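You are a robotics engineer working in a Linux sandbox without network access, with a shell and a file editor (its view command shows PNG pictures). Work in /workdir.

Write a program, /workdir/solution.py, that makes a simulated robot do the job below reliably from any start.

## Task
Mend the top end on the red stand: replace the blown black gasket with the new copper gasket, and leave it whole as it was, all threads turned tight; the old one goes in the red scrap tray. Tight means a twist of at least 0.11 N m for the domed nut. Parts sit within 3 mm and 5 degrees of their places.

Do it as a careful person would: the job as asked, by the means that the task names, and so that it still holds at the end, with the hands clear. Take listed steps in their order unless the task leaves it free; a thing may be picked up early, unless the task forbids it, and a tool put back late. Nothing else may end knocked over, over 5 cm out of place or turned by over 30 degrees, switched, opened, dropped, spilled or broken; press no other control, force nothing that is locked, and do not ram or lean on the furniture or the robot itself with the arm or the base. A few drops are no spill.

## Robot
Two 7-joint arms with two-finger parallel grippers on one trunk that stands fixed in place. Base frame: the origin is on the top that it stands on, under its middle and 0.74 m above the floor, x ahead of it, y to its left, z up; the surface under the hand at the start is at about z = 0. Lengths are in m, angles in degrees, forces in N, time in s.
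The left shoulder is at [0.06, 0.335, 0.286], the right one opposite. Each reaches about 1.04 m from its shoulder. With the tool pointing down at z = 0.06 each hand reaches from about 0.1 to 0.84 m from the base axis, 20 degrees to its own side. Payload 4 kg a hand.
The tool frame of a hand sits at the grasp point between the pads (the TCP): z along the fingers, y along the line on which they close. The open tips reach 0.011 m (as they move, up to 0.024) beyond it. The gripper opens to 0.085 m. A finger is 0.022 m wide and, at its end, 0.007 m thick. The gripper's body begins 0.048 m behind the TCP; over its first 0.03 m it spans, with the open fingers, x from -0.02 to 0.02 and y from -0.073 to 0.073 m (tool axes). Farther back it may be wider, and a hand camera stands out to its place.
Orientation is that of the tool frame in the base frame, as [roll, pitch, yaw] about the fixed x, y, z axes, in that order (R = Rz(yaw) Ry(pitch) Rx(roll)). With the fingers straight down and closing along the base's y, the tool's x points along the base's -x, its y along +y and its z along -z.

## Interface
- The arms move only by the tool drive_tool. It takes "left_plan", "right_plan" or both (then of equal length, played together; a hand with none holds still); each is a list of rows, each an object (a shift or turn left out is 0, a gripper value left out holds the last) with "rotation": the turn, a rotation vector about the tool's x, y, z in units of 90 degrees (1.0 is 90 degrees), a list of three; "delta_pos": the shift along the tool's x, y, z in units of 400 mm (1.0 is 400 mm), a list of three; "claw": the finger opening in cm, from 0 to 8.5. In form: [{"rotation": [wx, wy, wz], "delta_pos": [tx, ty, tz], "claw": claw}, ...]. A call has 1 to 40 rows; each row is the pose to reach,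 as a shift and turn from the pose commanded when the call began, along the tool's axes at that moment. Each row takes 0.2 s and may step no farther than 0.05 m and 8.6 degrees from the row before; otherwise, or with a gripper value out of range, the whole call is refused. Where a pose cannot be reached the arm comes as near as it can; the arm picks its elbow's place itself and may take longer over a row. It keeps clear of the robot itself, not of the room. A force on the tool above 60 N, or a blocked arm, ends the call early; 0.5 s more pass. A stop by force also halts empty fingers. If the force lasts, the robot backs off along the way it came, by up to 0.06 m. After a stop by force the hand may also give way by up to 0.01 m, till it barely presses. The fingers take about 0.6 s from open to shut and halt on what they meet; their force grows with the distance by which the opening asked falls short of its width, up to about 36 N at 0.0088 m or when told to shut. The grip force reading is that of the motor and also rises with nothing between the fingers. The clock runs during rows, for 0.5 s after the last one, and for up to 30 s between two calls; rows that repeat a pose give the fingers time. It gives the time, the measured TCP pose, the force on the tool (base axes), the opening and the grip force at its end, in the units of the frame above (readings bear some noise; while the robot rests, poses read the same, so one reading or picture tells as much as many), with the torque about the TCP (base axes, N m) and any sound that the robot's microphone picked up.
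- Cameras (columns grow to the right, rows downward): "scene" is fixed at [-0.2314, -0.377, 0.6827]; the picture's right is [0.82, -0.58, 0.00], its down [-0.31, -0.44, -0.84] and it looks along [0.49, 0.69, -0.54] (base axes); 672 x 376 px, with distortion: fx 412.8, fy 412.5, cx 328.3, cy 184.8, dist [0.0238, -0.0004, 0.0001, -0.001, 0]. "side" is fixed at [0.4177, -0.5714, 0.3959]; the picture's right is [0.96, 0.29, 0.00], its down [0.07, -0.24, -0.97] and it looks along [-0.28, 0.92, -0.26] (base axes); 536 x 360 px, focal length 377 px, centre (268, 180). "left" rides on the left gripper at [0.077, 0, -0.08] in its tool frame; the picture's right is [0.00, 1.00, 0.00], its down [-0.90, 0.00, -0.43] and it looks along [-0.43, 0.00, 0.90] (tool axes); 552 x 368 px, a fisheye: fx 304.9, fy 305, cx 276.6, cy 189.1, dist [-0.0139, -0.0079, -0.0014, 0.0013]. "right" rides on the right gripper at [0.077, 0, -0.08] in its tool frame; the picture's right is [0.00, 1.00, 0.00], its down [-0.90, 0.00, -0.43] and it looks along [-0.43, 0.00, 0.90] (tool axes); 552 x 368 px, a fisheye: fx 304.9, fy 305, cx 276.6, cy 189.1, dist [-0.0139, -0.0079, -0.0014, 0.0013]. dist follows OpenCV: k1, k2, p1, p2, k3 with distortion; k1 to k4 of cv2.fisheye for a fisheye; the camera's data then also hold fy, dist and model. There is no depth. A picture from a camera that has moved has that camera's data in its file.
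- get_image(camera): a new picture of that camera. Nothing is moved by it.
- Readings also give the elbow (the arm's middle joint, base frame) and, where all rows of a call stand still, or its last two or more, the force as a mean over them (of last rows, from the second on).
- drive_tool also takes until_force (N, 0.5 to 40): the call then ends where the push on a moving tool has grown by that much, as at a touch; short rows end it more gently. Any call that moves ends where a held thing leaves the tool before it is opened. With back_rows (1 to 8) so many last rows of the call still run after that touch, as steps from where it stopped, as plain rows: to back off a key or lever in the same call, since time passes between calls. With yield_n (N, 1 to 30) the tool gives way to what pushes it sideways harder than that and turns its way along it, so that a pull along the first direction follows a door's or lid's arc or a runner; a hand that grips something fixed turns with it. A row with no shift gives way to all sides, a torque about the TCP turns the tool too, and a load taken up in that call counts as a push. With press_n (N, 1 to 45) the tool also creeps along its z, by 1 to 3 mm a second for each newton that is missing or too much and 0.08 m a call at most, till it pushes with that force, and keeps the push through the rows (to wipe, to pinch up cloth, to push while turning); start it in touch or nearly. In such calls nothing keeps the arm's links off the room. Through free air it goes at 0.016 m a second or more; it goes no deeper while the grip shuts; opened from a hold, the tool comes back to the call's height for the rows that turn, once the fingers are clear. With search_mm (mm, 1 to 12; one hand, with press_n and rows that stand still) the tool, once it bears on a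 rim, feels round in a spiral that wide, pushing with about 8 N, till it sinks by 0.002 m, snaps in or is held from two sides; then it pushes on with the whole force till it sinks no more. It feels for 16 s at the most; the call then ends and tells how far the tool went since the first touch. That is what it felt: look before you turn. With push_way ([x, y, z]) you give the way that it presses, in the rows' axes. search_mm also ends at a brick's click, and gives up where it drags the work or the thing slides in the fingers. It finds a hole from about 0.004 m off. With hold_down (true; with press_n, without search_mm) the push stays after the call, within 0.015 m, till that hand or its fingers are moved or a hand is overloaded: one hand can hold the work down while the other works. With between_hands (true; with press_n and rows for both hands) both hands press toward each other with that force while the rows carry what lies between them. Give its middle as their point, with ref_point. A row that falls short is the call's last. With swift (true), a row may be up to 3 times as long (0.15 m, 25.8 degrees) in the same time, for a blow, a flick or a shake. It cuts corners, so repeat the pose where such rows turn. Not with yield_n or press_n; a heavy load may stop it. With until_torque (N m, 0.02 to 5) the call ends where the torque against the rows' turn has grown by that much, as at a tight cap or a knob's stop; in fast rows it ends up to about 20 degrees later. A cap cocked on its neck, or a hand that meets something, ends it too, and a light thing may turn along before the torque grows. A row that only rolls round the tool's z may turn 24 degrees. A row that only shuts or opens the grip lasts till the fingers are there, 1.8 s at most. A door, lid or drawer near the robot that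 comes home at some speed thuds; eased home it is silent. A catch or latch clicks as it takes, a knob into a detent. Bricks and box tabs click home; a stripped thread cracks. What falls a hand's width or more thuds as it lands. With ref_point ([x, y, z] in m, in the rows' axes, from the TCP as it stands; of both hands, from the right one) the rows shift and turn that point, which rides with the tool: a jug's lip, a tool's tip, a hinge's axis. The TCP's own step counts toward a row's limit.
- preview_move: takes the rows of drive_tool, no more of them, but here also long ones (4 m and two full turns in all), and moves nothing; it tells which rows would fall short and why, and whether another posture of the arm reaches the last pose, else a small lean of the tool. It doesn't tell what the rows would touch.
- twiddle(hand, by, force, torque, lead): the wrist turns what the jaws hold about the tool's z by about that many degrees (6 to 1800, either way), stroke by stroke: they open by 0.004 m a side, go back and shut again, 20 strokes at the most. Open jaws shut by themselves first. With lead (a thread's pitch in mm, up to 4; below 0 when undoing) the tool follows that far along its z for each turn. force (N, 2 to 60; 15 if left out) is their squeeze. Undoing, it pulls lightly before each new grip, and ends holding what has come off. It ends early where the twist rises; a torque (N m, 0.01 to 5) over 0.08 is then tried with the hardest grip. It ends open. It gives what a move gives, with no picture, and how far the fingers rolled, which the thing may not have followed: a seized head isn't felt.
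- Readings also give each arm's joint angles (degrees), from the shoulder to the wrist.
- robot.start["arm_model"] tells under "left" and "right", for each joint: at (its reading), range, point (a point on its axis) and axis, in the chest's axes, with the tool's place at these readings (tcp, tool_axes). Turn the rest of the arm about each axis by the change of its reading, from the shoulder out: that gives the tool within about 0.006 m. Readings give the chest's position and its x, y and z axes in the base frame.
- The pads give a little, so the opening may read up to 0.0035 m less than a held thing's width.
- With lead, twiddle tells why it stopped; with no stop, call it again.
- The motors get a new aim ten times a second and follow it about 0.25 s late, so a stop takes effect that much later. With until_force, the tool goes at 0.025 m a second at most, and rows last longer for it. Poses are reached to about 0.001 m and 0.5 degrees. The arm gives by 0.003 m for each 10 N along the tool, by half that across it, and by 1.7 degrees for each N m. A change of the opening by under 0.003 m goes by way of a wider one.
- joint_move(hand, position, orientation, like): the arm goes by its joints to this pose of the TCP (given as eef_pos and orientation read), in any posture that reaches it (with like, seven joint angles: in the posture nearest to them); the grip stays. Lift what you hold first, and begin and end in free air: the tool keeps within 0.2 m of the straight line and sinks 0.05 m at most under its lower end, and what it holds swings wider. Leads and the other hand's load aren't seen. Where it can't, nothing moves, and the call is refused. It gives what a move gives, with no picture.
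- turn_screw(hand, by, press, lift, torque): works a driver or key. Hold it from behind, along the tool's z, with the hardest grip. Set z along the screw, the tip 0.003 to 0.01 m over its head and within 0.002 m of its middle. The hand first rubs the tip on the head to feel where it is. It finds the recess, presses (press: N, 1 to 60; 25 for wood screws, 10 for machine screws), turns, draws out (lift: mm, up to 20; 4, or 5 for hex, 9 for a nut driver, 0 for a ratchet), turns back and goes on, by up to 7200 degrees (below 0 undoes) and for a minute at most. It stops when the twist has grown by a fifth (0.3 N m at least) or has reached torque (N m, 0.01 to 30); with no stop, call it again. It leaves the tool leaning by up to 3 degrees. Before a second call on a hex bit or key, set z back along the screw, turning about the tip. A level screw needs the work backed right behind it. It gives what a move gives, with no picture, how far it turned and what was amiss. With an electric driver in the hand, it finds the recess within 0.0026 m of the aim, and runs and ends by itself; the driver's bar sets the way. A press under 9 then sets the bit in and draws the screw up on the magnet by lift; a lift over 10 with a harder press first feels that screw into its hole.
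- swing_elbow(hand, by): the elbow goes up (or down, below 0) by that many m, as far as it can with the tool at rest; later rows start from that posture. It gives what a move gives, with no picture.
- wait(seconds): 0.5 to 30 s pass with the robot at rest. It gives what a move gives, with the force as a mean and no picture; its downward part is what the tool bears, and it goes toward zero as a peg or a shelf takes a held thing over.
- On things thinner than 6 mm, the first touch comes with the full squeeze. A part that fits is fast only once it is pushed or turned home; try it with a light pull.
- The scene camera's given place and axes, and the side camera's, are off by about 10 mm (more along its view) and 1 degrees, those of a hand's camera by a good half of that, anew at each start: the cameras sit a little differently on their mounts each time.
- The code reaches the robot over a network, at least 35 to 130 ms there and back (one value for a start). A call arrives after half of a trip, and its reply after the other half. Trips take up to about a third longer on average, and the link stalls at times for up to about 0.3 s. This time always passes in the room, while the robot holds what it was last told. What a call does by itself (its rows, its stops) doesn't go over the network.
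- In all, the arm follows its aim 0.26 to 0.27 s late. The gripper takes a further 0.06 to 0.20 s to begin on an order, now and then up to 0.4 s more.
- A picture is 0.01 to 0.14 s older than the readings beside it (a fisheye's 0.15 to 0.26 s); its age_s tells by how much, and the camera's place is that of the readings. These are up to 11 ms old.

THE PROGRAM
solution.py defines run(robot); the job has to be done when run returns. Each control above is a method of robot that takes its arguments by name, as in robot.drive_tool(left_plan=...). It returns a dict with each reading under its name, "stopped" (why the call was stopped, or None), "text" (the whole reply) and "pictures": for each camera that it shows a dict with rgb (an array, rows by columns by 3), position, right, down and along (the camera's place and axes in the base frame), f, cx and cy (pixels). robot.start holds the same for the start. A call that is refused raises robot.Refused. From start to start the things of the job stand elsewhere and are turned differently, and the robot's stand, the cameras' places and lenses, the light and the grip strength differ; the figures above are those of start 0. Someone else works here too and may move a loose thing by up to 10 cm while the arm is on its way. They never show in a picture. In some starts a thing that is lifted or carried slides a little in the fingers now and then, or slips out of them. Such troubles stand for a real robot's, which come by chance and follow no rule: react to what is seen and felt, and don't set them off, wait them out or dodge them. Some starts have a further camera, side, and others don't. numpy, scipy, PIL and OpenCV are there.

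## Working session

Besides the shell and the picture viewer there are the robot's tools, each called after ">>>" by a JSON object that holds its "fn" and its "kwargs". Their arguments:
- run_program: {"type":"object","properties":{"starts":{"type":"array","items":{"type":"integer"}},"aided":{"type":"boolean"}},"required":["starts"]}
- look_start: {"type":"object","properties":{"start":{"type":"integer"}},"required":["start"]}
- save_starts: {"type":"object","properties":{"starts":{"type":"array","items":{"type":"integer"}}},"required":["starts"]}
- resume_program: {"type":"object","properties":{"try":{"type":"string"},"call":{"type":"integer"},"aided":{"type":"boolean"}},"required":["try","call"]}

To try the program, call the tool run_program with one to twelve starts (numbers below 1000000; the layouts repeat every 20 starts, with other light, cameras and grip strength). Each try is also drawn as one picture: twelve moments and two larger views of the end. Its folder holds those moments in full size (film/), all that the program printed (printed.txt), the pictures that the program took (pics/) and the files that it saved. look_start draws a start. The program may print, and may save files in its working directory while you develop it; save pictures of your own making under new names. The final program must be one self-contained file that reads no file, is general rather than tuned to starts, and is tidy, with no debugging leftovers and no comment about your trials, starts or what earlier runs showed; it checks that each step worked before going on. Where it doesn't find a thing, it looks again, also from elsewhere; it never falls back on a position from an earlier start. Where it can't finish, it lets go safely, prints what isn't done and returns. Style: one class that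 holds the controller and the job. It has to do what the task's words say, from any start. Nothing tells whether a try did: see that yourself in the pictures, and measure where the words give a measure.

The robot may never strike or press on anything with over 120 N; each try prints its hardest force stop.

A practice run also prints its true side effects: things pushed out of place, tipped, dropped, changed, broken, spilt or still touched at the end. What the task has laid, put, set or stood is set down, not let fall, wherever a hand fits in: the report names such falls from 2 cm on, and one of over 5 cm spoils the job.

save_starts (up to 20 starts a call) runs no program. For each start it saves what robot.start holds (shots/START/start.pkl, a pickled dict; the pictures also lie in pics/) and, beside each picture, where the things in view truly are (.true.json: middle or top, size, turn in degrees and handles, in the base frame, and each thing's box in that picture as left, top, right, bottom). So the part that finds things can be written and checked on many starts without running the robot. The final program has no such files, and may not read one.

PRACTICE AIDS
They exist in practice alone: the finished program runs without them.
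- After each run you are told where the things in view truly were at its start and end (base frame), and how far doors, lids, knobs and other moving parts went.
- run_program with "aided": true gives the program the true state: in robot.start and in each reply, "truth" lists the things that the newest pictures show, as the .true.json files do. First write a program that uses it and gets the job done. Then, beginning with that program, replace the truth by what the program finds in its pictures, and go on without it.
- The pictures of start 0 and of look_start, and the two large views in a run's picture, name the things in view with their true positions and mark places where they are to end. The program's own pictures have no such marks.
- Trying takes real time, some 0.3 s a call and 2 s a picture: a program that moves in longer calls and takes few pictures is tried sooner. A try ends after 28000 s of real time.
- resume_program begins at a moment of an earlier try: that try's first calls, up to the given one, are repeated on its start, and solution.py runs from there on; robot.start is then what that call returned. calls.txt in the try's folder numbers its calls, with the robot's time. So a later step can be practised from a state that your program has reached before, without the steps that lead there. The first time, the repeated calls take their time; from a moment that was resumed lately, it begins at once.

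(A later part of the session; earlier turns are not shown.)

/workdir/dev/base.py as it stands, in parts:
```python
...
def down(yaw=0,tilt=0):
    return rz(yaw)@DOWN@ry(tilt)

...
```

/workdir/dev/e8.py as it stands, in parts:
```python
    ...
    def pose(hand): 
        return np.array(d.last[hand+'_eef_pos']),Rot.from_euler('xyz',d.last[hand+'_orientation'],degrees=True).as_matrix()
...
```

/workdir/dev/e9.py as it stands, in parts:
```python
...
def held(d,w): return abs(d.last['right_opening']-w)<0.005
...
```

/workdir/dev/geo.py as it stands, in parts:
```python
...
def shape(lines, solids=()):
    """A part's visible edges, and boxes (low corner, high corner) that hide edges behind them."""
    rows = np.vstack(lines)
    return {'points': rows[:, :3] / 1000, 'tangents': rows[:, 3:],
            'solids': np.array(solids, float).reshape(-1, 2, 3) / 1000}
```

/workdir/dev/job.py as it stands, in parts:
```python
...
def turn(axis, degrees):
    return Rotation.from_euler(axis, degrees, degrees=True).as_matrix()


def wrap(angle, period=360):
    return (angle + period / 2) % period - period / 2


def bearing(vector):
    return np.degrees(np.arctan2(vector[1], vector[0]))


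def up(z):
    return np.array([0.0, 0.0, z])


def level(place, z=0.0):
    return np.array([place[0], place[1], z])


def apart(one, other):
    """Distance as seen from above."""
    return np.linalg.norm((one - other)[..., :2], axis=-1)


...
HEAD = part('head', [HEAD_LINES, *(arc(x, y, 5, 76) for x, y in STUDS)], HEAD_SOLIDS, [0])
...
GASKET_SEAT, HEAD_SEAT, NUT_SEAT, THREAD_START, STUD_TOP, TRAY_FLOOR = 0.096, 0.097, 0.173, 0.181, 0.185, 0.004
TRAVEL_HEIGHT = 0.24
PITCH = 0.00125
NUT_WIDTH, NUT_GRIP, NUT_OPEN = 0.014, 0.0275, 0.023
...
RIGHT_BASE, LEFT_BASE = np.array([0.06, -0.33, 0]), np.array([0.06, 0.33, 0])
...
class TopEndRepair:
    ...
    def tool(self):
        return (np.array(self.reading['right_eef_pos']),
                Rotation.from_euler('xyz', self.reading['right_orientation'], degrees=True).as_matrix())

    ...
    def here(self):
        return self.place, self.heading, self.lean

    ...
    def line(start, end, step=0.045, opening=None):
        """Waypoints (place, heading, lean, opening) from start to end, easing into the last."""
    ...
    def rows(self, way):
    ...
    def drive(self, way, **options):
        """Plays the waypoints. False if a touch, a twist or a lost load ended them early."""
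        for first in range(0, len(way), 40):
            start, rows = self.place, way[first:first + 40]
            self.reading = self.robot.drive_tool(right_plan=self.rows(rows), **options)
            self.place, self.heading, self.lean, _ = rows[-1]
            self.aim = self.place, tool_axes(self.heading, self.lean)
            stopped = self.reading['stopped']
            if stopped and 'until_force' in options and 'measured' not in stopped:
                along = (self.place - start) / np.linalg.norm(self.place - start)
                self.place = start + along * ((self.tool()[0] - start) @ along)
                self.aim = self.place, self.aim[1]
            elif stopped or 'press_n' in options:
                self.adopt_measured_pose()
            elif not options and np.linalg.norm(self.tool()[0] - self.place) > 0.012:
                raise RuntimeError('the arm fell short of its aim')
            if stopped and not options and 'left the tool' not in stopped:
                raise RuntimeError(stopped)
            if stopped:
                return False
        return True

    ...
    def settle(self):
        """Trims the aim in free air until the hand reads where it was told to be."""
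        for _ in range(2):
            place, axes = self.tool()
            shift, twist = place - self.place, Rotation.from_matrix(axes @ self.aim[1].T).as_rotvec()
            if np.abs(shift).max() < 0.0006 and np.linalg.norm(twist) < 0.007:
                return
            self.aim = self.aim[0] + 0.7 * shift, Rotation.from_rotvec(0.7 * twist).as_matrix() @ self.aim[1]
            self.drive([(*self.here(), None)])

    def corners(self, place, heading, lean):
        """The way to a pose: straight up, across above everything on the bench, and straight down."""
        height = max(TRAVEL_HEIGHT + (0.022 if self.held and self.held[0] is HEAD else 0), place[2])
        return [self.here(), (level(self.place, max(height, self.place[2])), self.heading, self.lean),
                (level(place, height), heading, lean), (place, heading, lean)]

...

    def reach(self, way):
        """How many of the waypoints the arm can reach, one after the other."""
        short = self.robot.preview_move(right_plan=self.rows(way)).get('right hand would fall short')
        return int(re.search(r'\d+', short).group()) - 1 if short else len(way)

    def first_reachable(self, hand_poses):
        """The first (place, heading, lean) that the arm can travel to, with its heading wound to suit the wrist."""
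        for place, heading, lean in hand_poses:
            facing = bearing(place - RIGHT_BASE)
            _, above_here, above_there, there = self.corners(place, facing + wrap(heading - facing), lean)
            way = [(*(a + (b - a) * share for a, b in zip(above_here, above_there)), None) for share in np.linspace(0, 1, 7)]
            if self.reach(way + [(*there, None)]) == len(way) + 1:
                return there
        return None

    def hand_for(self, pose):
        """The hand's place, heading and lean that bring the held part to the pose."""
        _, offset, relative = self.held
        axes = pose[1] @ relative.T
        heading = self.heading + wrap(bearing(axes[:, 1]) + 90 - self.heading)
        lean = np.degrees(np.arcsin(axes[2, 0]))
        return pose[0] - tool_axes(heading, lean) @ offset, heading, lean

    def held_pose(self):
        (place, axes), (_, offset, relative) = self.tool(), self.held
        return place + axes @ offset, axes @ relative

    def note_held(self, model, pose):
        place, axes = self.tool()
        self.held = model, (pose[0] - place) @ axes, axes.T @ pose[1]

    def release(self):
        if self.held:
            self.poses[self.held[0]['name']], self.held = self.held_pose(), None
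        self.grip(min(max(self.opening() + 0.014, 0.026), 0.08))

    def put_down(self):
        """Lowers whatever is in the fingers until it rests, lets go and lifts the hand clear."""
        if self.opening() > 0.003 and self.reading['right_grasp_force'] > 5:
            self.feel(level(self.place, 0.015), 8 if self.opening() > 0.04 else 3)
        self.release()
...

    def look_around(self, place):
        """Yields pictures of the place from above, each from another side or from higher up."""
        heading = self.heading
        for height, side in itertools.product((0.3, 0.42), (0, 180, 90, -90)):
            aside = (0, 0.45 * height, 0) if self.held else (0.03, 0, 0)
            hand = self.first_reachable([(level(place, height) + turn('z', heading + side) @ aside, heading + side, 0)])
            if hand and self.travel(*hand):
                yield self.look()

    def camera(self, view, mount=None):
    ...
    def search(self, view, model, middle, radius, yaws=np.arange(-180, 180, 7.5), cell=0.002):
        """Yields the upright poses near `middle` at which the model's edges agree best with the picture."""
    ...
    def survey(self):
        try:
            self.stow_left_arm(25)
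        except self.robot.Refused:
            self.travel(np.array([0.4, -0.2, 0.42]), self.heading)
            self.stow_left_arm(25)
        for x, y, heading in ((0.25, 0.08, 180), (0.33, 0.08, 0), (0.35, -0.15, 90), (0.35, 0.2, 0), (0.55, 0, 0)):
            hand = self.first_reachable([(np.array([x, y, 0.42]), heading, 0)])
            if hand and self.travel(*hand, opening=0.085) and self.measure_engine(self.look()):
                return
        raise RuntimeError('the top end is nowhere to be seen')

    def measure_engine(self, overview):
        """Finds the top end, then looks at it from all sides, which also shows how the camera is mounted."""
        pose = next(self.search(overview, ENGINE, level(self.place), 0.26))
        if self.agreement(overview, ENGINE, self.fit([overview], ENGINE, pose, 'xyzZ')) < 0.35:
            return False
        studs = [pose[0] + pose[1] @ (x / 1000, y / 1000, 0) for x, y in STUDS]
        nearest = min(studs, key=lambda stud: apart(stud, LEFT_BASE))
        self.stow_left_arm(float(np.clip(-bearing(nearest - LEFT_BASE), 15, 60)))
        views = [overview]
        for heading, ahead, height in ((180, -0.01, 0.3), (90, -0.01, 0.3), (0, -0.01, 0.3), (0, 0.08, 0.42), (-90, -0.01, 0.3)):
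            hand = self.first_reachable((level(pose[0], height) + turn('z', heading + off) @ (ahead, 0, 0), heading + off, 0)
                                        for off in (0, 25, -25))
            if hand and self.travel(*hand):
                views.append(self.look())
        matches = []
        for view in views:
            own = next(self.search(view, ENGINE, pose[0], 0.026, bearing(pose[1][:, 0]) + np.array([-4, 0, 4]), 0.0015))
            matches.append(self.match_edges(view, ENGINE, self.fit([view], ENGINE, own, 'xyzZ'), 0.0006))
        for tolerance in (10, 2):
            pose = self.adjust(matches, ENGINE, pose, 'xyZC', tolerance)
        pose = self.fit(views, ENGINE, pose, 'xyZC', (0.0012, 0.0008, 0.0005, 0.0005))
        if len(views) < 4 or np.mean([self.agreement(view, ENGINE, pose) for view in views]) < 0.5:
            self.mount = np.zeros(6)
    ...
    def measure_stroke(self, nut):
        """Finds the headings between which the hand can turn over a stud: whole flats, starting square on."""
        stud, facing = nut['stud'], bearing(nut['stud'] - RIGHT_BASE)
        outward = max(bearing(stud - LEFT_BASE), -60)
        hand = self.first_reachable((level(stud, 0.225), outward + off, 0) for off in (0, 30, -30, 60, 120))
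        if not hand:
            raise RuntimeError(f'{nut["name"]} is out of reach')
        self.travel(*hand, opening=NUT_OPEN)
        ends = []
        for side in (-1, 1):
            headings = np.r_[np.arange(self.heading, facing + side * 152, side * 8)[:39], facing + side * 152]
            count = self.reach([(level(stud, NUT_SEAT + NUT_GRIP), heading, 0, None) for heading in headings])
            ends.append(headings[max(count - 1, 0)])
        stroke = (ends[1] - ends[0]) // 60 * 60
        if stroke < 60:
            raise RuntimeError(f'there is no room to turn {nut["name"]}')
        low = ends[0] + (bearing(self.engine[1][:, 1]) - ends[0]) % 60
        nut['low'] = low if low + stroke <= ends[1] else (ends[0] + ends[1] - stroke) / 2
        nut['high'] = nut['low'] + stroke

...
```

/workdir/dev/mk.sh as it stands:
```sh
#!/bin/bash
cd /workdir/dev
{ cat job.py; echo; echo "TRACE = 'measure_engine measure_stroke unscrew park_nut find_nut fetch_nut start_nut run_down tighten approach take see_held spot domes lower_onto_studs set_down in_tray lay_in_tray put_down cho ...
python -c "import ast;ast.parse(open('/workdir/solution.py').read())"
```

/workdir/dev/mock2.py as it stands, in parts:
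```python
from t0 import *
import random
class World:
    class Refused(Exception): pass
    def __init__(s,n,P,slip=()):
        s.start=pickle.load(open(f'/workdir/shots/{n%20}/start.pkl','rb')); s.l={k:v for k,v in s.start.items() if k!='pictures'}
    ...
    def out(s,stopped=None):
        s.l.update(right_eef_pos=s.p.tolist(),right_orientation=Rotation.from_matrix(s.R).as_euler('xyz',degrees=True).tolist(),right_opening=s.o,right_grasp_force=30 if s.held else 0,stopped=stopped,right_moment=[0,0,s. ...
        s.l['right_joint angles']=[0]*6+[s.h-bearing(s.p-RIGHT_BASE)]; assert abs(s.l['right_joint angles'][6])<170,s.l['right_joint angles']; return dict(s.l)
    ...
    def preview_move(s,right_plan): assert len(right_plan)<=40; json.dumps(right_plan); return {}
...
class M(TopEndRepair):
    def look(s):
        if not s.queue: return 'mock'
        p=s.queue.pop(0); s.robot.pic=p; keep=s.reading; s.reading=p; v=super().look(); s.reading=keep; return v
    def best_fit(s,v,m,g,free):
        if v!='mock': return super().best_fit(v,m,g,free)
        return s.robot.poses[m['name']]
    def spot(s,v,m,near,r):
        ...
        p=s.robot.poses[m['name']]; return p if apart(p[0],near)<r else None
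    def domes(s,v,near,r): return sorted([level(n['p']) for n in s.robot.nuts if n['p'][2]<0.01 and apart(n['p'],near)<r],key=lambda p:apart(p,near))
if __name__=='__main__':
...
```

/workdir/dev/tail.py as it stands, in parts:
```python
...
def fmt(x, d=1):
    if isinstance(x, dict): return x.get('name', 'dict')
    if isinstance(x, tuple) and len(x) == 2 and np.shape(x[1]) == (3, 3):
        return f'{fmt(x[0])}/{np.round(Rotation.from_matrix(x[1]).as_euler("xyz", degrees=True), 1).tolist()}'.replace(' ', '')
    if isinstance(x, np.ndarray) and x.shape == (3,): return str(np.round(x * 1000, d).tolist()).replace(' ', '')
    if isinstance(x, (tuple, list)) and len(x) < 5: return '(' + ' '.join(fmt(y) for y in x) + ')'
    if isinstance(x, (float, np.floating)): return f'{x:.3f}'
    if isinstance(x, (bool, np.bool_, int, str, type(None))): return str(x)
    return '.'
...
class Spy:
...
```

```bash
cd /workdir/runs; cut -c1-260 013_start27/log.txt; echo; tail -22 013_start28/log.txt | cut -c1-260
```

```text
#1 4.6 stow_left_arm<survey n0 [375.9,17.6,346.2] h-179.9 F[0.7,-0.3,-1.0] M[-0.01,-0.04,-0.01] o85.1 g0.1 {'hand': 'left'}   J[47.5,21.7,-0.1,72.1,0.0,86.2,132.5]
#3 8.0 travel<survey n14 [251.3,80.2,419.8] h-179.9 F[0.1,0.3,-0.4] M[0.02,0.01,0.02] o85.1 g0.0    J[61.3,19.9,-5.8,61.5,2.0,98.7,113.6]
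#4 8.8 settle<travel n1 [249.0,79.4,419.6] h-179.9 F[0.4,0.7,0.3] M[-0.01,-0.01,-0.02] o85.1 g0.1    J[61.5,19.7,-5.9,61.8,2.0,98.6,113.4]
#5 9.6 settle<travel n1 [249.8,80.1,419.7] h-179.9 F[1.1,0.3,0.0] M[0.02,-0.04,0.01] o85.1 g0.1    J[61.4,19.8,-5.8,61.6,2.0,98.6,113.4]
   PIC 0 survey
#7 12.2 stow_left_arm<measure_engine n0 [249.7,80.1,419.7] h-179.9 F[0.2,0.8,-0.3] M[0.01,-0.04,0.01] o85.1 g0.1 {'hand': 'left'}   J[61.4,19.8,-5.8,61.6,2.0,98.6,113.4]
#9 14.9 travel<measure_engine n10 [292.3,206.0,301.0] h-179.9 F[-0.4,-0.3,-0.7] M[0.01,-0.03,0.02] o85.1 g0.0    J[64.9,40.0,-3.8,49.6,2.4,90.4,112.3]
#10 15.6 settle<travel n1 [292.4,206.2,300.0] h179.6 F[-0.1,0.1,-0.2] M[0.0,-0.02,0.01] o85.1 g0.0    J[65.0,40.0,-3.7,49.8,2.4,90.2,111.8]
   PIC 1 survey.measure_engine
#13 19.2 travel<measure_engine n14 [282.3,195.6,300.4] h89.9 F[0.6,0.1,0.8] M[0.04,0.01,0.0] o85.1 g0.0    J[73.6,37.3,14.6,55.1,-8.9,88.1,28.3]
   PIC 2 survey.measure_engine
#16 22.7 travel<measure_engine n14 [271.7,207.1,299.7] h-0.4 F[-0.2,-0.4,-1.0] M[0.02,-0.02,-0.02] o85.1 g0.0    J[83.4,40.6,35.4,53.2,-21.9,91.6,-56.1]
#17 23.6 settle<travel n1 [272.7,205.8,299.7] h0.1 F[-0.1,-0.3,0.5] M[-0.06,-0.01,0.01] o85.1 g0.0    J[82.9,40.6,35.1,53.3,-22.1,91.7,-55.4]
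#18 24.4 settle<travel n1 [272.5,205.9,300.2] h0.1 F[-0.8,-0.4,0.6] M[0.0,-0.01,-0.03] o85.1 g0.0    J[82.9,40.6,35.1,53.2,-22.1,91.8,-55.4]
   PIC 3 survey.measure_engine
      preview 8 row 3, 4, 5, 6, 7, 8 (row 3: joint 6 at its end (1 is at the shoulder); short by 0.016 m and 0.0 degrees; no c
      preview 8 row 2, 3, 4, 5, 6, 7, 8 (row 2: joint 6 at its end (1 is at the shoulder); short by 0.009 m and 2.0 degrees; n
#23 27.6 travel<measure_engine n15 [342.7,175.4,420.1] h-21.8 F[0.2,0.0,-0.7] M[0.01,0.0,0.0] o85.1 g0.1    J[60.5,45.5,-0.3,16.2,0.0,117.9,-82.4]
  = measure_engine RAISED RuntimeError('the arm fell short of its aim')
#24 29.4 grip<release n2 [343.4,174.6,419.1] h-21.7 F[-0.9,-0.1,0.1] M[-0.01,-0.01,0.02] o80.0 g0.0    J[60.4,45.1,-0.3,17.2,0.0,117.3,-82.3]
#25 31.1 put_down<give_up n5 [342.5,174.0,419.3] h-21.7 F[0.0,-0.7,-1.1] M[-0.03,0.01,-0.01] o80.4 g0.1    J[60.4,44.7,-0.3,18.0,0.0,116.8,-82.4]
  = put_down RAISED RuntimeError('the arm fell short of its aim')

  = choose_spot(dict .) -> ([71.7,171.7,27.5] 165.000 0) 
#48 148.4 travel<set_down n23 [71.7,170.7,58.6] h165.2 F[-0.4,0.7,0.3] M[-0.03,0.01,0.0] o14.0 g31.9    J[58.7,56.1,-54.1,92.5,51.4,59.3,36.2]
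#49 149.2 settle<travel n1 [72.7,171.5,57.5] h165.1 F[0.0,0.4,-0.4] M[-0.02,0.01,-0.01] o14.0 g31.5    J[58.7,56.3,-54.0,92.4,51.4,59.3,36.3]
#50 150.0 settle<travel n1 [71.7,172.0,58.5] h165.2 F[-0.4,0.1,-0.3] M[-0.02,0.01,-0.02] o14.0 g31.9    J[58.8,56.3,-54.0,92.2,51.4,59.4,36.4]
#51 152.6 feel<set_down n12 [71.1,172.0,27.6] h165.2 F[0.7,0.3,0.5] M[-0.03,-0.01,0.0] o14.0 g31.8 {'until_force': 2.5} STOP stopped in row 10 (right hand): the force on the tool changed by as much as was asked; the commanded pose now   J[59.9,58.7,-51.5,93.2,
#52 153.8 grip<release n2 [71.9,172.8,27.3] h165.2 F[0.2,0.8,0.5] M[-0.03,0.04,-0.01] o27.9 g0.0    J[59.9,58.8,-51.6,93.0,53.7,56.1,34.9]
  = set_down(nut 1 dict . 0.014 2.500) -> True 
#53 155.6 travel<park_nut n6 [72.3,172.1,78.7] h164.7 F[0.2,0.0,-0.6] M[-0.02,0.01,-0.01] o28.2 g0.0    J[58.4,54.2,-54.7,91.6,49.2,60.9,37.4]
#54 156.5 settle<travel n1 [71.6,171.7,79.6] h165.2 F[-0.4,0.3,0.2] M[0.0,-0.03,0.0] o28.2 g0.1    J[58.4,54.1,-54.8,91.7,49.2,61.0,37.8]
   PIC 5 take_off_nuts.park_nut
  = domes([71.9,172.8,0.0] 0.005) -> ([71.9,173.3,0.0]) 
  = park_nut(nut 1) -> None stud=[209.9,226.8,0.0] low=-75.065 high=224.935 place=[71.9,172.8,0.0] heading=165.000 gleam=[0.0,0.5,0.0]
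      preview 8 row 3, 4, 5, 6, 7, 8 (row 3: the arm would meet the other arm; short by 0.019 m and 26.0 degrees; another post
      preview 8 row 3, 4, 5, 6, 7, 8 (row 3: the arm would meet the other arm; short by 0.016 m and 18.0 degrees; another post
      preview 8 row 3, 4, 5, 6, 7, 8 (row 3: the arm would meet the other arm; short by 0.021 m and 33.0 degrees; another post
      preview 8 row 3, 4, 5, 6, 7, 8 (row 3: the arm would meet the other arm; short by 0.013 m and 11.0 degrees; another post
      preview 8 row 4, 5, 6, 7, 8 (row 4: the arm would meet the other arm; short by 0.025 m and 12.0 degrees; no clear postur
  = measure_stroke RAISED RuntimeError('nut 2 is out of reach')
#61 158.1 grip<release n2 [71.6,171.6,79.5] h165.2 F[1.0,0.2,0.7] M[0.0,0.0,0.04] o42.1 g0.0    J[58.4,54.1,-54.8,91.7,49.2,61.0,37.7]
#62 159.7 put_down<give_up n5 [71.0,171.9,130.7] h165.2 F[-0.6,0.0,0.1] M[0.03,0.0,0.03] o42.6 g0.1    J[57.4,50.0,-57.7,88.8,44.9,66.6,40.8]
  = put_down() -> None 
#63 161.7 give_up n7 [70.5,171.9,301.0] h165.2 F[-0.4,0.2,-0.5] M[0.0,0.0,0.0] o42.6 g0.1    J[57.5,40.1,-64.0,70.7,35.4,89.1,49.7]
```

```bash
cd /workdir/runs; head -62 013_start41/log.txt | sed -E 's/ J\[.*//' | cut -c1-220; grep -c . 013_start41/log.txt; grep -h "measure_stroke(" 013_start*/log.txt | cut -c1-150
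```

```text
#1 15.3 stow_left_arm<survey n0 [366.0,-86.9,346.7] h-179.9 F[0.6,0.1,0.0] M[0.01,-0.05,0.02] o85.3 g0.1 {'hand': 'left'}  
#3 18.9 travel<survey n15 [249.3,80.1,420.2] h-179.9 F[0.5,-0.1,-0.1] M[-0.01,0.04,0.0] o85.3 g0.0   
#4 19.7 settle<travel n1 [250.5,80.0,420.1] h-179.9 F[0.6,-0.1,-0.3] M[0.03,0.02,0.01] o85.3 g0.0   
   PIC 0 survey
#6 23.4 stow_left_arm<measure_engine n0 [250.5,80.0,420.1] h-179.9 F[-0.5,0.1,-0.1] M[-0.01,0.02,-0.02] o85.3 g0.1 {'hand': 'left'}  
#8 25.9 travel<measure_engine n9 [298.6,102.5,300.0] h-179.9 F[0.1,0.1,-0.1] M[0.01,0.02,0.04] o85.3 g0.1   
#9 26.7 settle<travel n1 [297.9,104.2,299.9] h-179.9 F[0.7,0.1,0.1] M[-0.01,0.0,0.02] o85.3 g0.2   
   PIC 1 survey.measure_engine
#12 30.2 travel<measure_engine n14 [287.7,94.7,299.9] h89.8 F[0.5,-0.5,0.6] M[0.0,0.0,-0.06] o85.3 g0.0   
#13 31.0 settle<travel n1 [287.8,93.7,299.7] h89.9 F[0.6,1.3,-0.4] M[-0.03,0.01,0.0] o85.3 g0.2   
   PIC 2 survey.measure_engine
#16 34.5 travel<measure_engine n14 [278.1,104.0,300.2] h0.0 F[0.1,0.6,0.2] M[0.0,-0.01,0.04] o85.3 g0.0   
   PIC 3 survey.measure_engine
#19 38.0 travel<measure_engine n14 [367.9,104.0,420.6] h0.0 F[-0.9,-0.1,0.4] M[0.03,-0.02,0.02] o85.3 g0.0   
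   PIC 4 survey.measure_engine
#22 41.9 travel<measure_engine n16 [288.0,115.3,299.7] h-90.1 F[0.4,0.6,-0.2] M[-0.01,0.0,-0.03] o85.3 g0.0   
#23 42.7 settle<travel n1 [287.3,113.9,299.7] h-90.0 F[0.8,-0.5,-1.0] M[-0.02,0.02,0.01] o85.3 g0.1   
#24 43.5 settle<travel n1 [288.4,114.2,299.8] h-90.1 F[-0.1,0.1,0.0] M[-0.01,0.01,-0.02] o85.3 g0.1   
   PIC 5 survey.measure_engine
  = spot(scrap tray [284.8,105.4,0.0] 0.030) -> None 
  = spot(scrap tray [284.8,105.4,0.0] 0.330) -> [279.6,-56.4,0.0]/[0.0,0.0,-8.7] 
  = spot(new gasket [284.8,105.4,0.0] 0.030) -> None 
  = spot(new gasket [284.8,105.4,0.0] 0.330) -> [413.5,-58.5,25.0]/[0.0,0.0,0.1] 
  = choose_spot(dict .) -> ([149.8,105.4,59.5] 90.008 0) 
  = measure_engine() -> True [284.8,105.4,0.0]/[0.0,0.0,0.0][-0.0001  0.0046 -0.0159  0.0043 -0.0003  0.0055]
#28 55.8 travel<measure_stroke n13 [309.9,75.7,225.4] h-45.5 F[-0.2,1.2,-0.9] M[0.03,0.03,-0.01] o22.6 g0.1   
#29 56.6 settle<travel n1 [309.4,76.6,224.6] h-45.5 F[0.6,-0.1,0.1] M[0.04,0.0,0.01] o22.6 g0.1   
#30 57.4 settle<travel n1 [308.5,76.5,225.2] h-45.5 F[0.1,0.2,0.4] M[0.03,-0.01,0.0] o22.6 g0.0   
  = measure_stroke(nut 1) -> None stud=[308.8,76.4,0.0] low=-89.992 high=210.008
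#33 58.7 take_off_nuts n2 [307.9,76.6,225.5] h-90.0 F[-0.5,-0.2,0.1] M[0.01,0.02,-0.01] o22.6 g0.1   
#34 60.9 feel<take_off_nuts n8 [308.3,76.4,200.0] h-90.0 F[-0.4,-0.6,0.4] M[-0.02,-0.01,-0.04] o22.6 g0.0 {'until_force': 8}  
#35 67.0 unscrew<take_off_nuts n18 [309.1,76.4,201.7] h-149.9 F[0.9,-2.6,-5.0] M[0.02,-0.04,0.04] o14.1 g25.2   
#36 77.6 unscrew<take_off_nuts n30 [309.9,76.7,203.4] h-150.0 F[2.6,1.3,-2.6] M[0.07,-0.08,0.01] o14.1 g24.3   
#37 88.1 unscrew<take_off_nuts n30 [309.6,76.5,203.3] h-150.1 F[1.8,-1.6,-6.6] M[0.0,-0.11,0.03] o14.1 g25.0   
#38 99.3 unscrew<take_off_nuts n30 [309.7,76.6,205.4] h-149.8 F[0.9,-2.0,-3.7] M[-0.02,-0.08,0.03] o14.1 g25.0   
#39 110.7 unscrew<take_off_nuts n30 [309.2,76.2,206.1] h-149.9 F[2.3,1.7,-1.0] M[0.08,-0.13,0.02] o14.1 g24.7   
#40 121.2 unscrew<take_off_nuts n30 [309.5,76.3,207.4] h-150.1 F[2.9,2.4,-4.1] M[0.08,-0.09,0.03] o14.1 g24.5   
#41 122.4 feel<unscrew n3 [309.6,76.3,207.4] h-150.2 F[-0.1,-0.3,-1.2] M[0.01,-0.08,0.0] o14.1 g25.0 {'until_force': 6} STOP stopped in row 3 (right hand): the force on the tool changed by as much as was asked; the comma
#42 132.6 unscrew<take_off_nuts n30 [309.6,76.4,207.5] h-149.8 F[1.8,-0.8,-4.1] M[0.05,-0.1,0.02] o14.1 g24.7   
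#43 133.6 feel<unscrew n3 [309.6,76.3,207.5] h-149.9 F[3.1,-0.4,-1.6] M[0.0,-0.04,-0.01] o14.1 g24.4 {'until_force': 6} STOP stopped in row 3 (right hand): the force on the tool changed by as much as was asked; the comma
#44 143.9 unscrew<take_off_nuts n30 [309.1,76.7,210.0] h-149.8 F[0.2,-0.2,-1.2] M[0.0,0.01,-0.01] o14.1 g24.9   
#45 145.1 feel<unscrew n3 [308.8,76.7,214.4] h-149.9 F[-0.3,-0.6,-0.6] M[-0.03,0.03,0.03] o14.1 g24.4 {'until_force': 6}  
  = unscrew(nut 1) -> None 
  = choose_spot(dict .) -> ([395.8,105.4,27.5] -30.000 0) 
#47 153.9 travel<set_down n40 [395.8,105.4,68.7] h-29.8 F[-0.1,-0.6,0.3] M[-0.02,0.0,0.0] o14.1 g24.7   
#48 155.1 travel<set_down n3 [395.9,105.5,57.4] h-29.8 F[0.4,0.2,-0.1] M[0.0,0.01,0.02] o14.1 g24.4   
#49 157.7 feel<set_down n12 [396.2,106.1,26.2] h-29.8 F[-0.5,0.2,0.9] M[-0.01,0.02,-0.02] o14.1 g24.8 {'until_force': 2.5} STOP stopped in row 10 (right hand): the force on the tool changed by as much as was asked; the c
#50 158.9 grip<release n2 [396.2,106.0,26.1] h-29.8 F[0.0,0.1,-0.2] M[-0.02,0.0,0.05] o28.4 g0.0   
  = set_down(nut 1 dict . 0.014 2.500) -> True 
#51 160.7 travel<park_nut n6 [396.2,104.7,80.0] h-29.8 F[-0.7,-1.1,-0.2] M[0.01,-0.01,0.02] o28.4 g0.1   
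#52 161.5 settle<travel n1 [395.8,105.9,79.8] h-30.3 F[-0.1,-0.5,0.2] M[-0.01,0.0,0.0] o28.4 g0.1   
   PIC 6 take_off_nuts.park_nut
  = domes([396.2,106.0,0.0] 0.005) -> ([395.2,106.5,0.0]) 
  = park_nut(nut 1) -> None stud=[308.8,76.4,0.0] low=-89.992 high=210.008 place=[396.2,106.0,0.0] heading=-30.000 gleam=[-1.0,0.5,0.0]
#55 165.8 travel<measure_stroke n18 [260.1,135.5,225.2] h-44.3 F[0.0,0.1,-0.3] M[0.01,-0.01,0.01] o23.1 g0.0   
#56 166.6 settle<travel n1 [260.4,134.3,225.1] h-44.3 F[-0.2,-0.3,0.0] M[0.02,0.01,0.01] o23.1 g0.1   
  = measure_stroke(nut 2) -> None stud=[260.8,134.4,0.0] low=-83.380 high=216.620
#59 167.8 take_off_nuts n2 [260.6,135.8,225.3] h-83.7 F[-0.3,0.2,0.7] M[0.0,-0.04,-0.05] o23.1 g0.0   
#60 170.0 feel<take_off_nuts n8 [260.3,133.8,199.8] h-83.4 F[-0.7,-0.1,-0.3] M[0.0,-0.02,-0.02] o23.1 g0.0 {'until_force': 8}  
#61 176.7 unscrew<take_off_nuts n18 [261.0,134.3,201.7] h-143.4 F[0.0,-0.7,-3.4] M[0.08,0.04,0.01] o14.2 g24.3   
#62 187.4 unscrew<take_off_nuts n30 [261.8,134.8,202.5] h-143.4 F[1.4,1.6,-5.5] M[0.04,-0.1,0.01] o14.2 g24.4   
#63 198.3 unscrew<take_off_nuts n30 [261.6,134.6,202.7] h-143.6 F[2.5,0.2,-6.3] M[0.04,-0.14,0.03] o14.2 g25.0   
170
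  = measure_stroke(nut 1) -> None stud=[209.9,226.8,0.0] low=-75.065 high=224.935
  = measure_stroke(nut 1) -> None stud=[209.2,75.6,0.0] low=-80.199 high=219.801
  = measure_stroke(nut 2) -> None stud=[161.0,133.5,0.0] low=-72.297 high=227.703
  = measure_stroke(nut 3) -> None stud=[209.0,133.6,0.0] low=-77.820 high=222.180
  = measure_stroke(nut 4) -> None stud=[161.2,75.5,0.0] low=-74.019 high=225.981
  = measure_stroke(nut 1) -> None stud=[208.0,175.6,0.0] low=-76.312 high=223.688
  = measure_stroke(nut 2) -> None stud=[160.0,233.6,0.0] low=-72.000 high=108.000
  = measure_stroke(nut 3) -> None stud=[208.0,233.6,0.0] low=-74.713 high=225.287
  = measure_stroke(nut 4) -> None stud=[160.0,175.6,0.0] low=-71.183 high=228.817
  = measure_stroke(nut 1) -> None stud=[308.8,76.4,0.0] low=-89.992 high=210.008
  = measure_stroke(nut 2) -> None stud=[260.8,134.4,0.0] low=-83.380 high=216.620
  = measure_stroke(nut 3) -> None stud=[308.8,134.4,0.0] low=-89.992 high=210.008
  = measure_stroke(nut 4) -> None stud=[260.8,76.4,0.0] low=-86.292 high=213.708
  = measure_stroke(nut 1) -> None stud=[209.8,76.1,0.0] low=-80.248 high=219.752
  = measure_stroke(nut 2) -> None stud=[161.9,134.2,0.0] low=-72.383 high=227.617
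  = measure_stroke(nut 3) -> None stud=[209.9,134.1,0.0] low=-77.901 high=222.099
  = measure_stroke(nut 4) -> None stud=[161.8,76.2,0.0] low=-74.071 high=225.929
```

```bash
cd /workdir/runs; for d in 013_start*; do echo $d $(stat -c %y $d/v000.pkl | cut -c12-19) $(stat -c %y $d/log.txt | cut -c12-19) $(ls $d | grep -v pkl | tr '\n' ' '); done; stat -c %y 013_start41/v0*.pkl | cut -c12-19 | tr '\n' ' '; tail -4 013_start27/calls.txt | cut -c1-200; tail -14 013_start41/log.txt | head -3 | cut -c1-200; grep -h "park_nut(\|spot(head" 013_start*/log.txt | sed 's/.*place=//' | cut -c1-100; grep -h "preview" 013_start{37,40,41,44}/log.txt | cut -c1-150 | sed -E 's/row [0-9, ]+\(/(/' | sort | uniq -c | sort -rn | head -20
```

```text
013_start27 08:48:31 08:48:58 calls.txt film film.png log.txt pics printed.txt solution.py
013_start28 08:49:01 08:52:29 calls.txt film film.png log.txt pics printed.txt solution.py
013_start37 08:48:42 09:01:06 calls.txt film film.png log.txt pics printed.txt solution.py
013_start40 08:48:30 09:00:38 calls.txt film film.png log.txt pics printed.txt solution.py
013_start41 08:49:04 09:00:57 calls.txt film film.png log.txt pics printed.txt solution.py
013_start44 08:48:39 09:00:36 calls.txt film film.png log.txt pics printed.txt solution.py
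08:49:04 08:49:14 08:49:19 08:49:23 08:49:28 08:49:34 08:52:03 08:54:48 08:57:54 09:00:49 09:00:57 22 24.6 s preview_move
23 27.6 s drive_tool
24 29.4 s drive_tool
25 31.1 s drive_tool
  File "solution.py", line 942, in take_off_head
    pose, hand = self.approach(HEAD)
                 ~~~~~~~~~~~~~^^^^^^
[71.9,172.8,0.0] heading=165.000 gleam=[0.0,0.5,0.0]
[73.8,140.9,0.0] heading=165.000 gleam=[0.0,0.0,0.0]
[183.8,227.5,0.0] heading=60.000 gleam=[1.5,-0.5,0.0]
[281.4,7.8,0.0] heading=15.000 gleam=[1.5,0.5,0.0]
[31.9,164.6,0.0] heading=150.000 gleam=[0.5,1.0,0.0]
  = spot(head [185.1,104.5,97.0] 0.030) -> [185.5,104.1,96.8]/[0.0,0.0,0.3] 
[69.8,172.0,0.0] heading=165.000 gleam=[1.0,-0.5,0.0]
[15.4,178.0,0.0] heading=0.000 gleam=[1.5,-0.5,0.0]
[-20.3,144.3,0.0] heading=60.000 gleam=[2.0,1.5,0.0]
[-28.4,208.3,0.0] heading=180.000 gleam=[0.5,-0.5,0.0]
  = spot(head [184.0,204.6,97.0] 0.030) -> [184.0,204.7,96.7]/[0.0,0.0,0.2] 
  = spot(head [184.0,204.7,96.7] 0.030) -> [183.9,204.7,97.2]/[0.0,0.0,0.1] 
[396.2,106.0,0.0] heading=-30.000 gleam=[-1.0,0.5,0.0]
[285.2,229.1,0.0] heading=60.000 gleam=[-1.5,0.5,0.0]
[395.4,45.2,0.0] heading=30.000 gleam=[0.0,0.0,0.0]
[398.7,162.3,0.0] heading=-45.000 gleam=[-1.0,0.0,0.0]
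  = spot(head [284.8,105.4,97.0] 0.030) -> [284.7,105.7,97.8]/[0.0,0.0,0.2] 
[74.7,141.2,0.0] heading=150.000 gleam=[-1.0,1.0,0.0]
[186.5,228.4,0.0] heading=60.000 gleam=[0.0,2.5,0.0]
[31.8,164.9,0.0] heading=150.000 gleam=[-1.0,1.5,0.0]
[223.0,269.4,0.0] heading=90.000 gleam=[2.0,1.0,0.0]
  = spot(head [185.9,105.2,97.0] 0.030) -> [185.2,105.7,97.9]/[0.0,0.0,-0.0] 
      1       preview 8 (row 3: the arm would meet the other arm; short by 0.029 m and 13.0 degrees; another post
      1       preview 8 (row 3: the arm would meet the other arm; short by 0.027 m and 11.0 degrees; another post
      1       preview 8 (row 3: the arm would meet the other arm; short by 0.026 m and 7.0 degrees; another postu
      1       preview 8 (row 3: the arm would meet the other arm; short by 0.015 m and 19.0 degrees; another posture
      1       preview 8 (row 2: the arm would meet the other arm; short by 0.007 m and 5.0 degrees; another po
      1       preview 8 (row 2: the arm would meet the other arm; short by 0.005 m and 3.0 degrees; another po
      1       preview 8 (row 2: the arm would meet the other arm; short by 0.004 m and 2.0 degrees; another po
      1       preview 36 (row 21: the arm would meet the other arm; 
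```

```bash
cd /workdir/dev; python - <<'E'
s=open('job.py').read()
a=s.index("    def corners(self"); b=s.index("    def hand_for(self")
s=s[:a]+'''    def reach(self, way):
        """How many of the waypoints the arm can reach, one after the other."""
        short = self.robot.preview_move(right_plan=self.rows(way)).get('right hand would fall short')
        return int(re.search(r'\\d+', short).group()) - 1 if short else len(way)

    def route(self, place, heading, lean):
        """The corners of a way to the pose: straight up, across above everything, and straight down.

        Where turning on the way would meet the left arm, the hand turns farther out. None if there is no way."""
        there = place, heading, lean
        if apart(place, self.place) < 0.008 and abs(heading - self.heading) + abs(lean - self.lean) < 8:
            return [self.here(), there] if self.reach([(*there, None)]) else None
        height = max(TRAVEL_HEIGHT + (0.022 if self.held and self.held[0] is HEAD else 0), place[2])
        start = level(self.place, max(height, self.place[2])), self.heading, self.lean
        end = level(place, height), heading, lean
        away = level(self.place + place) / 2 - LEFT_BASE
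        hub = LEFT_BASE + away * max(0.24 / np.linalg.norm(away), 1) + up(height)
        facing = bearing(hub - RIGHT_BASE)
        turning = [(hub, np.clip(pose[1], facing - WRIST_RANGE, facing + WRIST_RANGE), pose[2]) for pose in (start, end)]
        for corners in ([self.here(), start, end, there], [self.here(), start, *turning, end, there]):
            way = [(*(a + (b - a) * share for a, b in zip(one, other)), None)
                   for one, other in zip(corners, corners[1:]) for share in np.arange(1, 7) / 6]
            if self.reach(way) == len(way):
                return corners
        return None

    def travel(self, place, heading, lean=0, opening=None, exact=True):
        """False if the load was lost on the way."""
        corners = self.route(place, heading, lean)
        if not corners:
            raise RuntimeError('there is no way for the arm')
        way = [(*self.here(), None)]
        for start, end in zip(corners, corners[1:]):
            rising = end[0][2] > start[0][2] and end is not corners[-1]
            way += self.line(start, end, 0.025 if self.held else 0.045, None if rising else opening)
        if not self.drive(way):
            return False
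        if exact:
            self.settle()
        return True

    def first_reachable(self, hand_poses):
        """The first (place, heading, lean) that the arm can travel to, with its heading wound to suit the wrist."""
        for place, heading, lean in hand_poses:
            facing = bearing(place - RIGHT_BASE)
            hand = place, facing + wrap(heading - facing), lean
            if self.route(*hand):
                return hand
        return None

'''+s[b:]
s=s.replace('''            elif not options and np.linalg.norm(self.tool()[0] - self.place) > 0.012:
                raise RuntimeError('the arm fell short of its aim')
''','')
s=s.replace('''            shift, twist = place - self.place, Rotation.from_matrix(axes @ self.aim[1].T).as_rotvec()
''','''            shift, twist = place - self.place, Rotation.from_matrix(axes @ self.aim[1].T).as_rotvec()
            if np.linalg.norm(shift) > 0.008:
                raise RuntimeError('the arm fell short of its aim')
''')
s=s.replace('''            hand = self.first_reachable([(level(place, height) + turn('z', heading + side) @ aside, heading + side, 0)])
            if hand and self.travel(*hand):
                yield self.look()
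''','''            view = self.look_from([(level(place, height) + turn('z', heading + side) @ aside, heading + side, 0)])
            if view:
                yield view
''')
s=s.replace('''    def look_around(self, place):''','''    def look_from(self, hand_poses):
        """A picture from the first of the poses that the arm can reach; None if it reaches none."""
        hand = self.first_reachable(hand_poses)
        if hand:
            self.travel(*hand, opening=None if self.held else 0.085, exact=False)
        return hand and self.look()

    def look_around(self, place):''')
s=s.replace("itertools.product((0.3, 0.42), (0, 180, 90, -90))","itertools.product((0.3, 0.4), (0, 180, 90, -90))")
s=s.replace('''            hand = self.first_reachable([(np.array([x, y, 0.42]), heading, 0)])
            if hand and self.travel(*hand, opening=0.085) and self.measure_engine(self.look()):
''','''            view = self.look_from([(np.array([x, y, 0.42]), heading, 0)])
            if view and self.measure_engine(view):
''')
s=s.replace('''(0, 0.08, 0.42), (-90, -0.01, 0.3)):
            hand = self.first_reachable((level(pose[0], height) + turn('z', heading + off) @ (ahead, 0, 0), heading + off, 0)
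                                        for off in (0, 25, -25))
            if hand and self.travel(*hand):
                views.append(self.look())
''','''(0, 0.08, 0.34), (-90, -0.01, 0.3)):
            view = self.look_from((level(pose[0], height) + turn('z', heading + off) @ (ahead, 0, 0), heading + off, 0)
                                  for off in (0, 25, -25))
            views += [view] if view else []
''')
s=s.replace("facing + side * 152, side * 8)[:39], facing + side * 152]","facing + side * WRIST_RANGE, side * 8)[:39], facing + side * WRIST_RANGE]")
s=s.replace("TRAVEL_HEIGHT = 0.24\n","TRAVEL_HEIGHT, WRIST_RANGE = 0.24, 152\n")
s=s.replace("self.travel(np.array([0.4, -0.2, 0.42]), self.heading)","self.travel(np.array([0.4, -0.2, 0.42]), self.heading, exact=False)")
open('job.py','w').write(s)
t=open('tail.py').read()
t=t.replace("np.shape(x[1]) == (3, 3)","getattr(x[1], 'shape', None) == (3, 3)")
open('tail.py','w').write(t)
m=open('mock2.py').read()
m=m.replace("from t0 import *\n","from t0 import *\nimport os\nif os.environ.get('SOL'):\n    os.makedirs('/tmp/mock',exist_ok=True); os.chdir('/tmp/mock'); exec(open('/workdir/solution.py').read())\n").replace("c=M(w);","c=M(Spy(w) if os.environ.get('SOL') else w); c.world=w;").replace("s.robot.pic=p","s.world.pic=p").replace("s.robot.poses","s.world.poses").replace("s.robot.nuts","s.world.nuts")
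open('mock2.py','w').write(m)
E
./mk.sh; SOL=1 python mock2.py 1 8 2>&1 | grep -v "is tight" | sed 's/np.float64//g' | cut -c1-220; tail -3 /tmp/mock/log.txt | cut -c1-200
```

```text
The top end is mended.
1 848 264 300 [('nut drop', (0.0)), ('nut drop', (0.0)), ('nut drop', (0.0)), ('nut drop', (0.0)), ('head', (0.0)), ('old gasket', (0.0)), ('new gasket', (0.0)), ('head', (0.0))] [-39, -39, -39, -39]
The top end is mended.
8 835 262 300 [('nut drop', (0.0)), ('nut drop', (0.0)), ('nut drop', (0.0)), ('nut drop', (0.0)), ('head', (0.0)), ('old gasket', (0.0)), ('new gasket', (0.0)), ('head', (0.0))] [-39, -39, -39, -39]
#355 832.6 inspect n6 [160.3,225.6,300.0] h-160.7 F[-0.2,-0.1,-0.7] M[0,0,0] o28.0 g0    J[0,0,0,0,0,0,np.float64(119.53846153846143)]
#358 834.7 travel<look_from n6 [156.0,244.7,300.0] h-160.7 F[-0.2,-0.1,-0.7] M[0,0,0] o85.0 g0    J[0,0,0,0,0,0,np.float64(118.78842826941396)]
  = in_tray([172.5,84.4,4.0]/[0.0,0.0,-0.2]) -> True 
```

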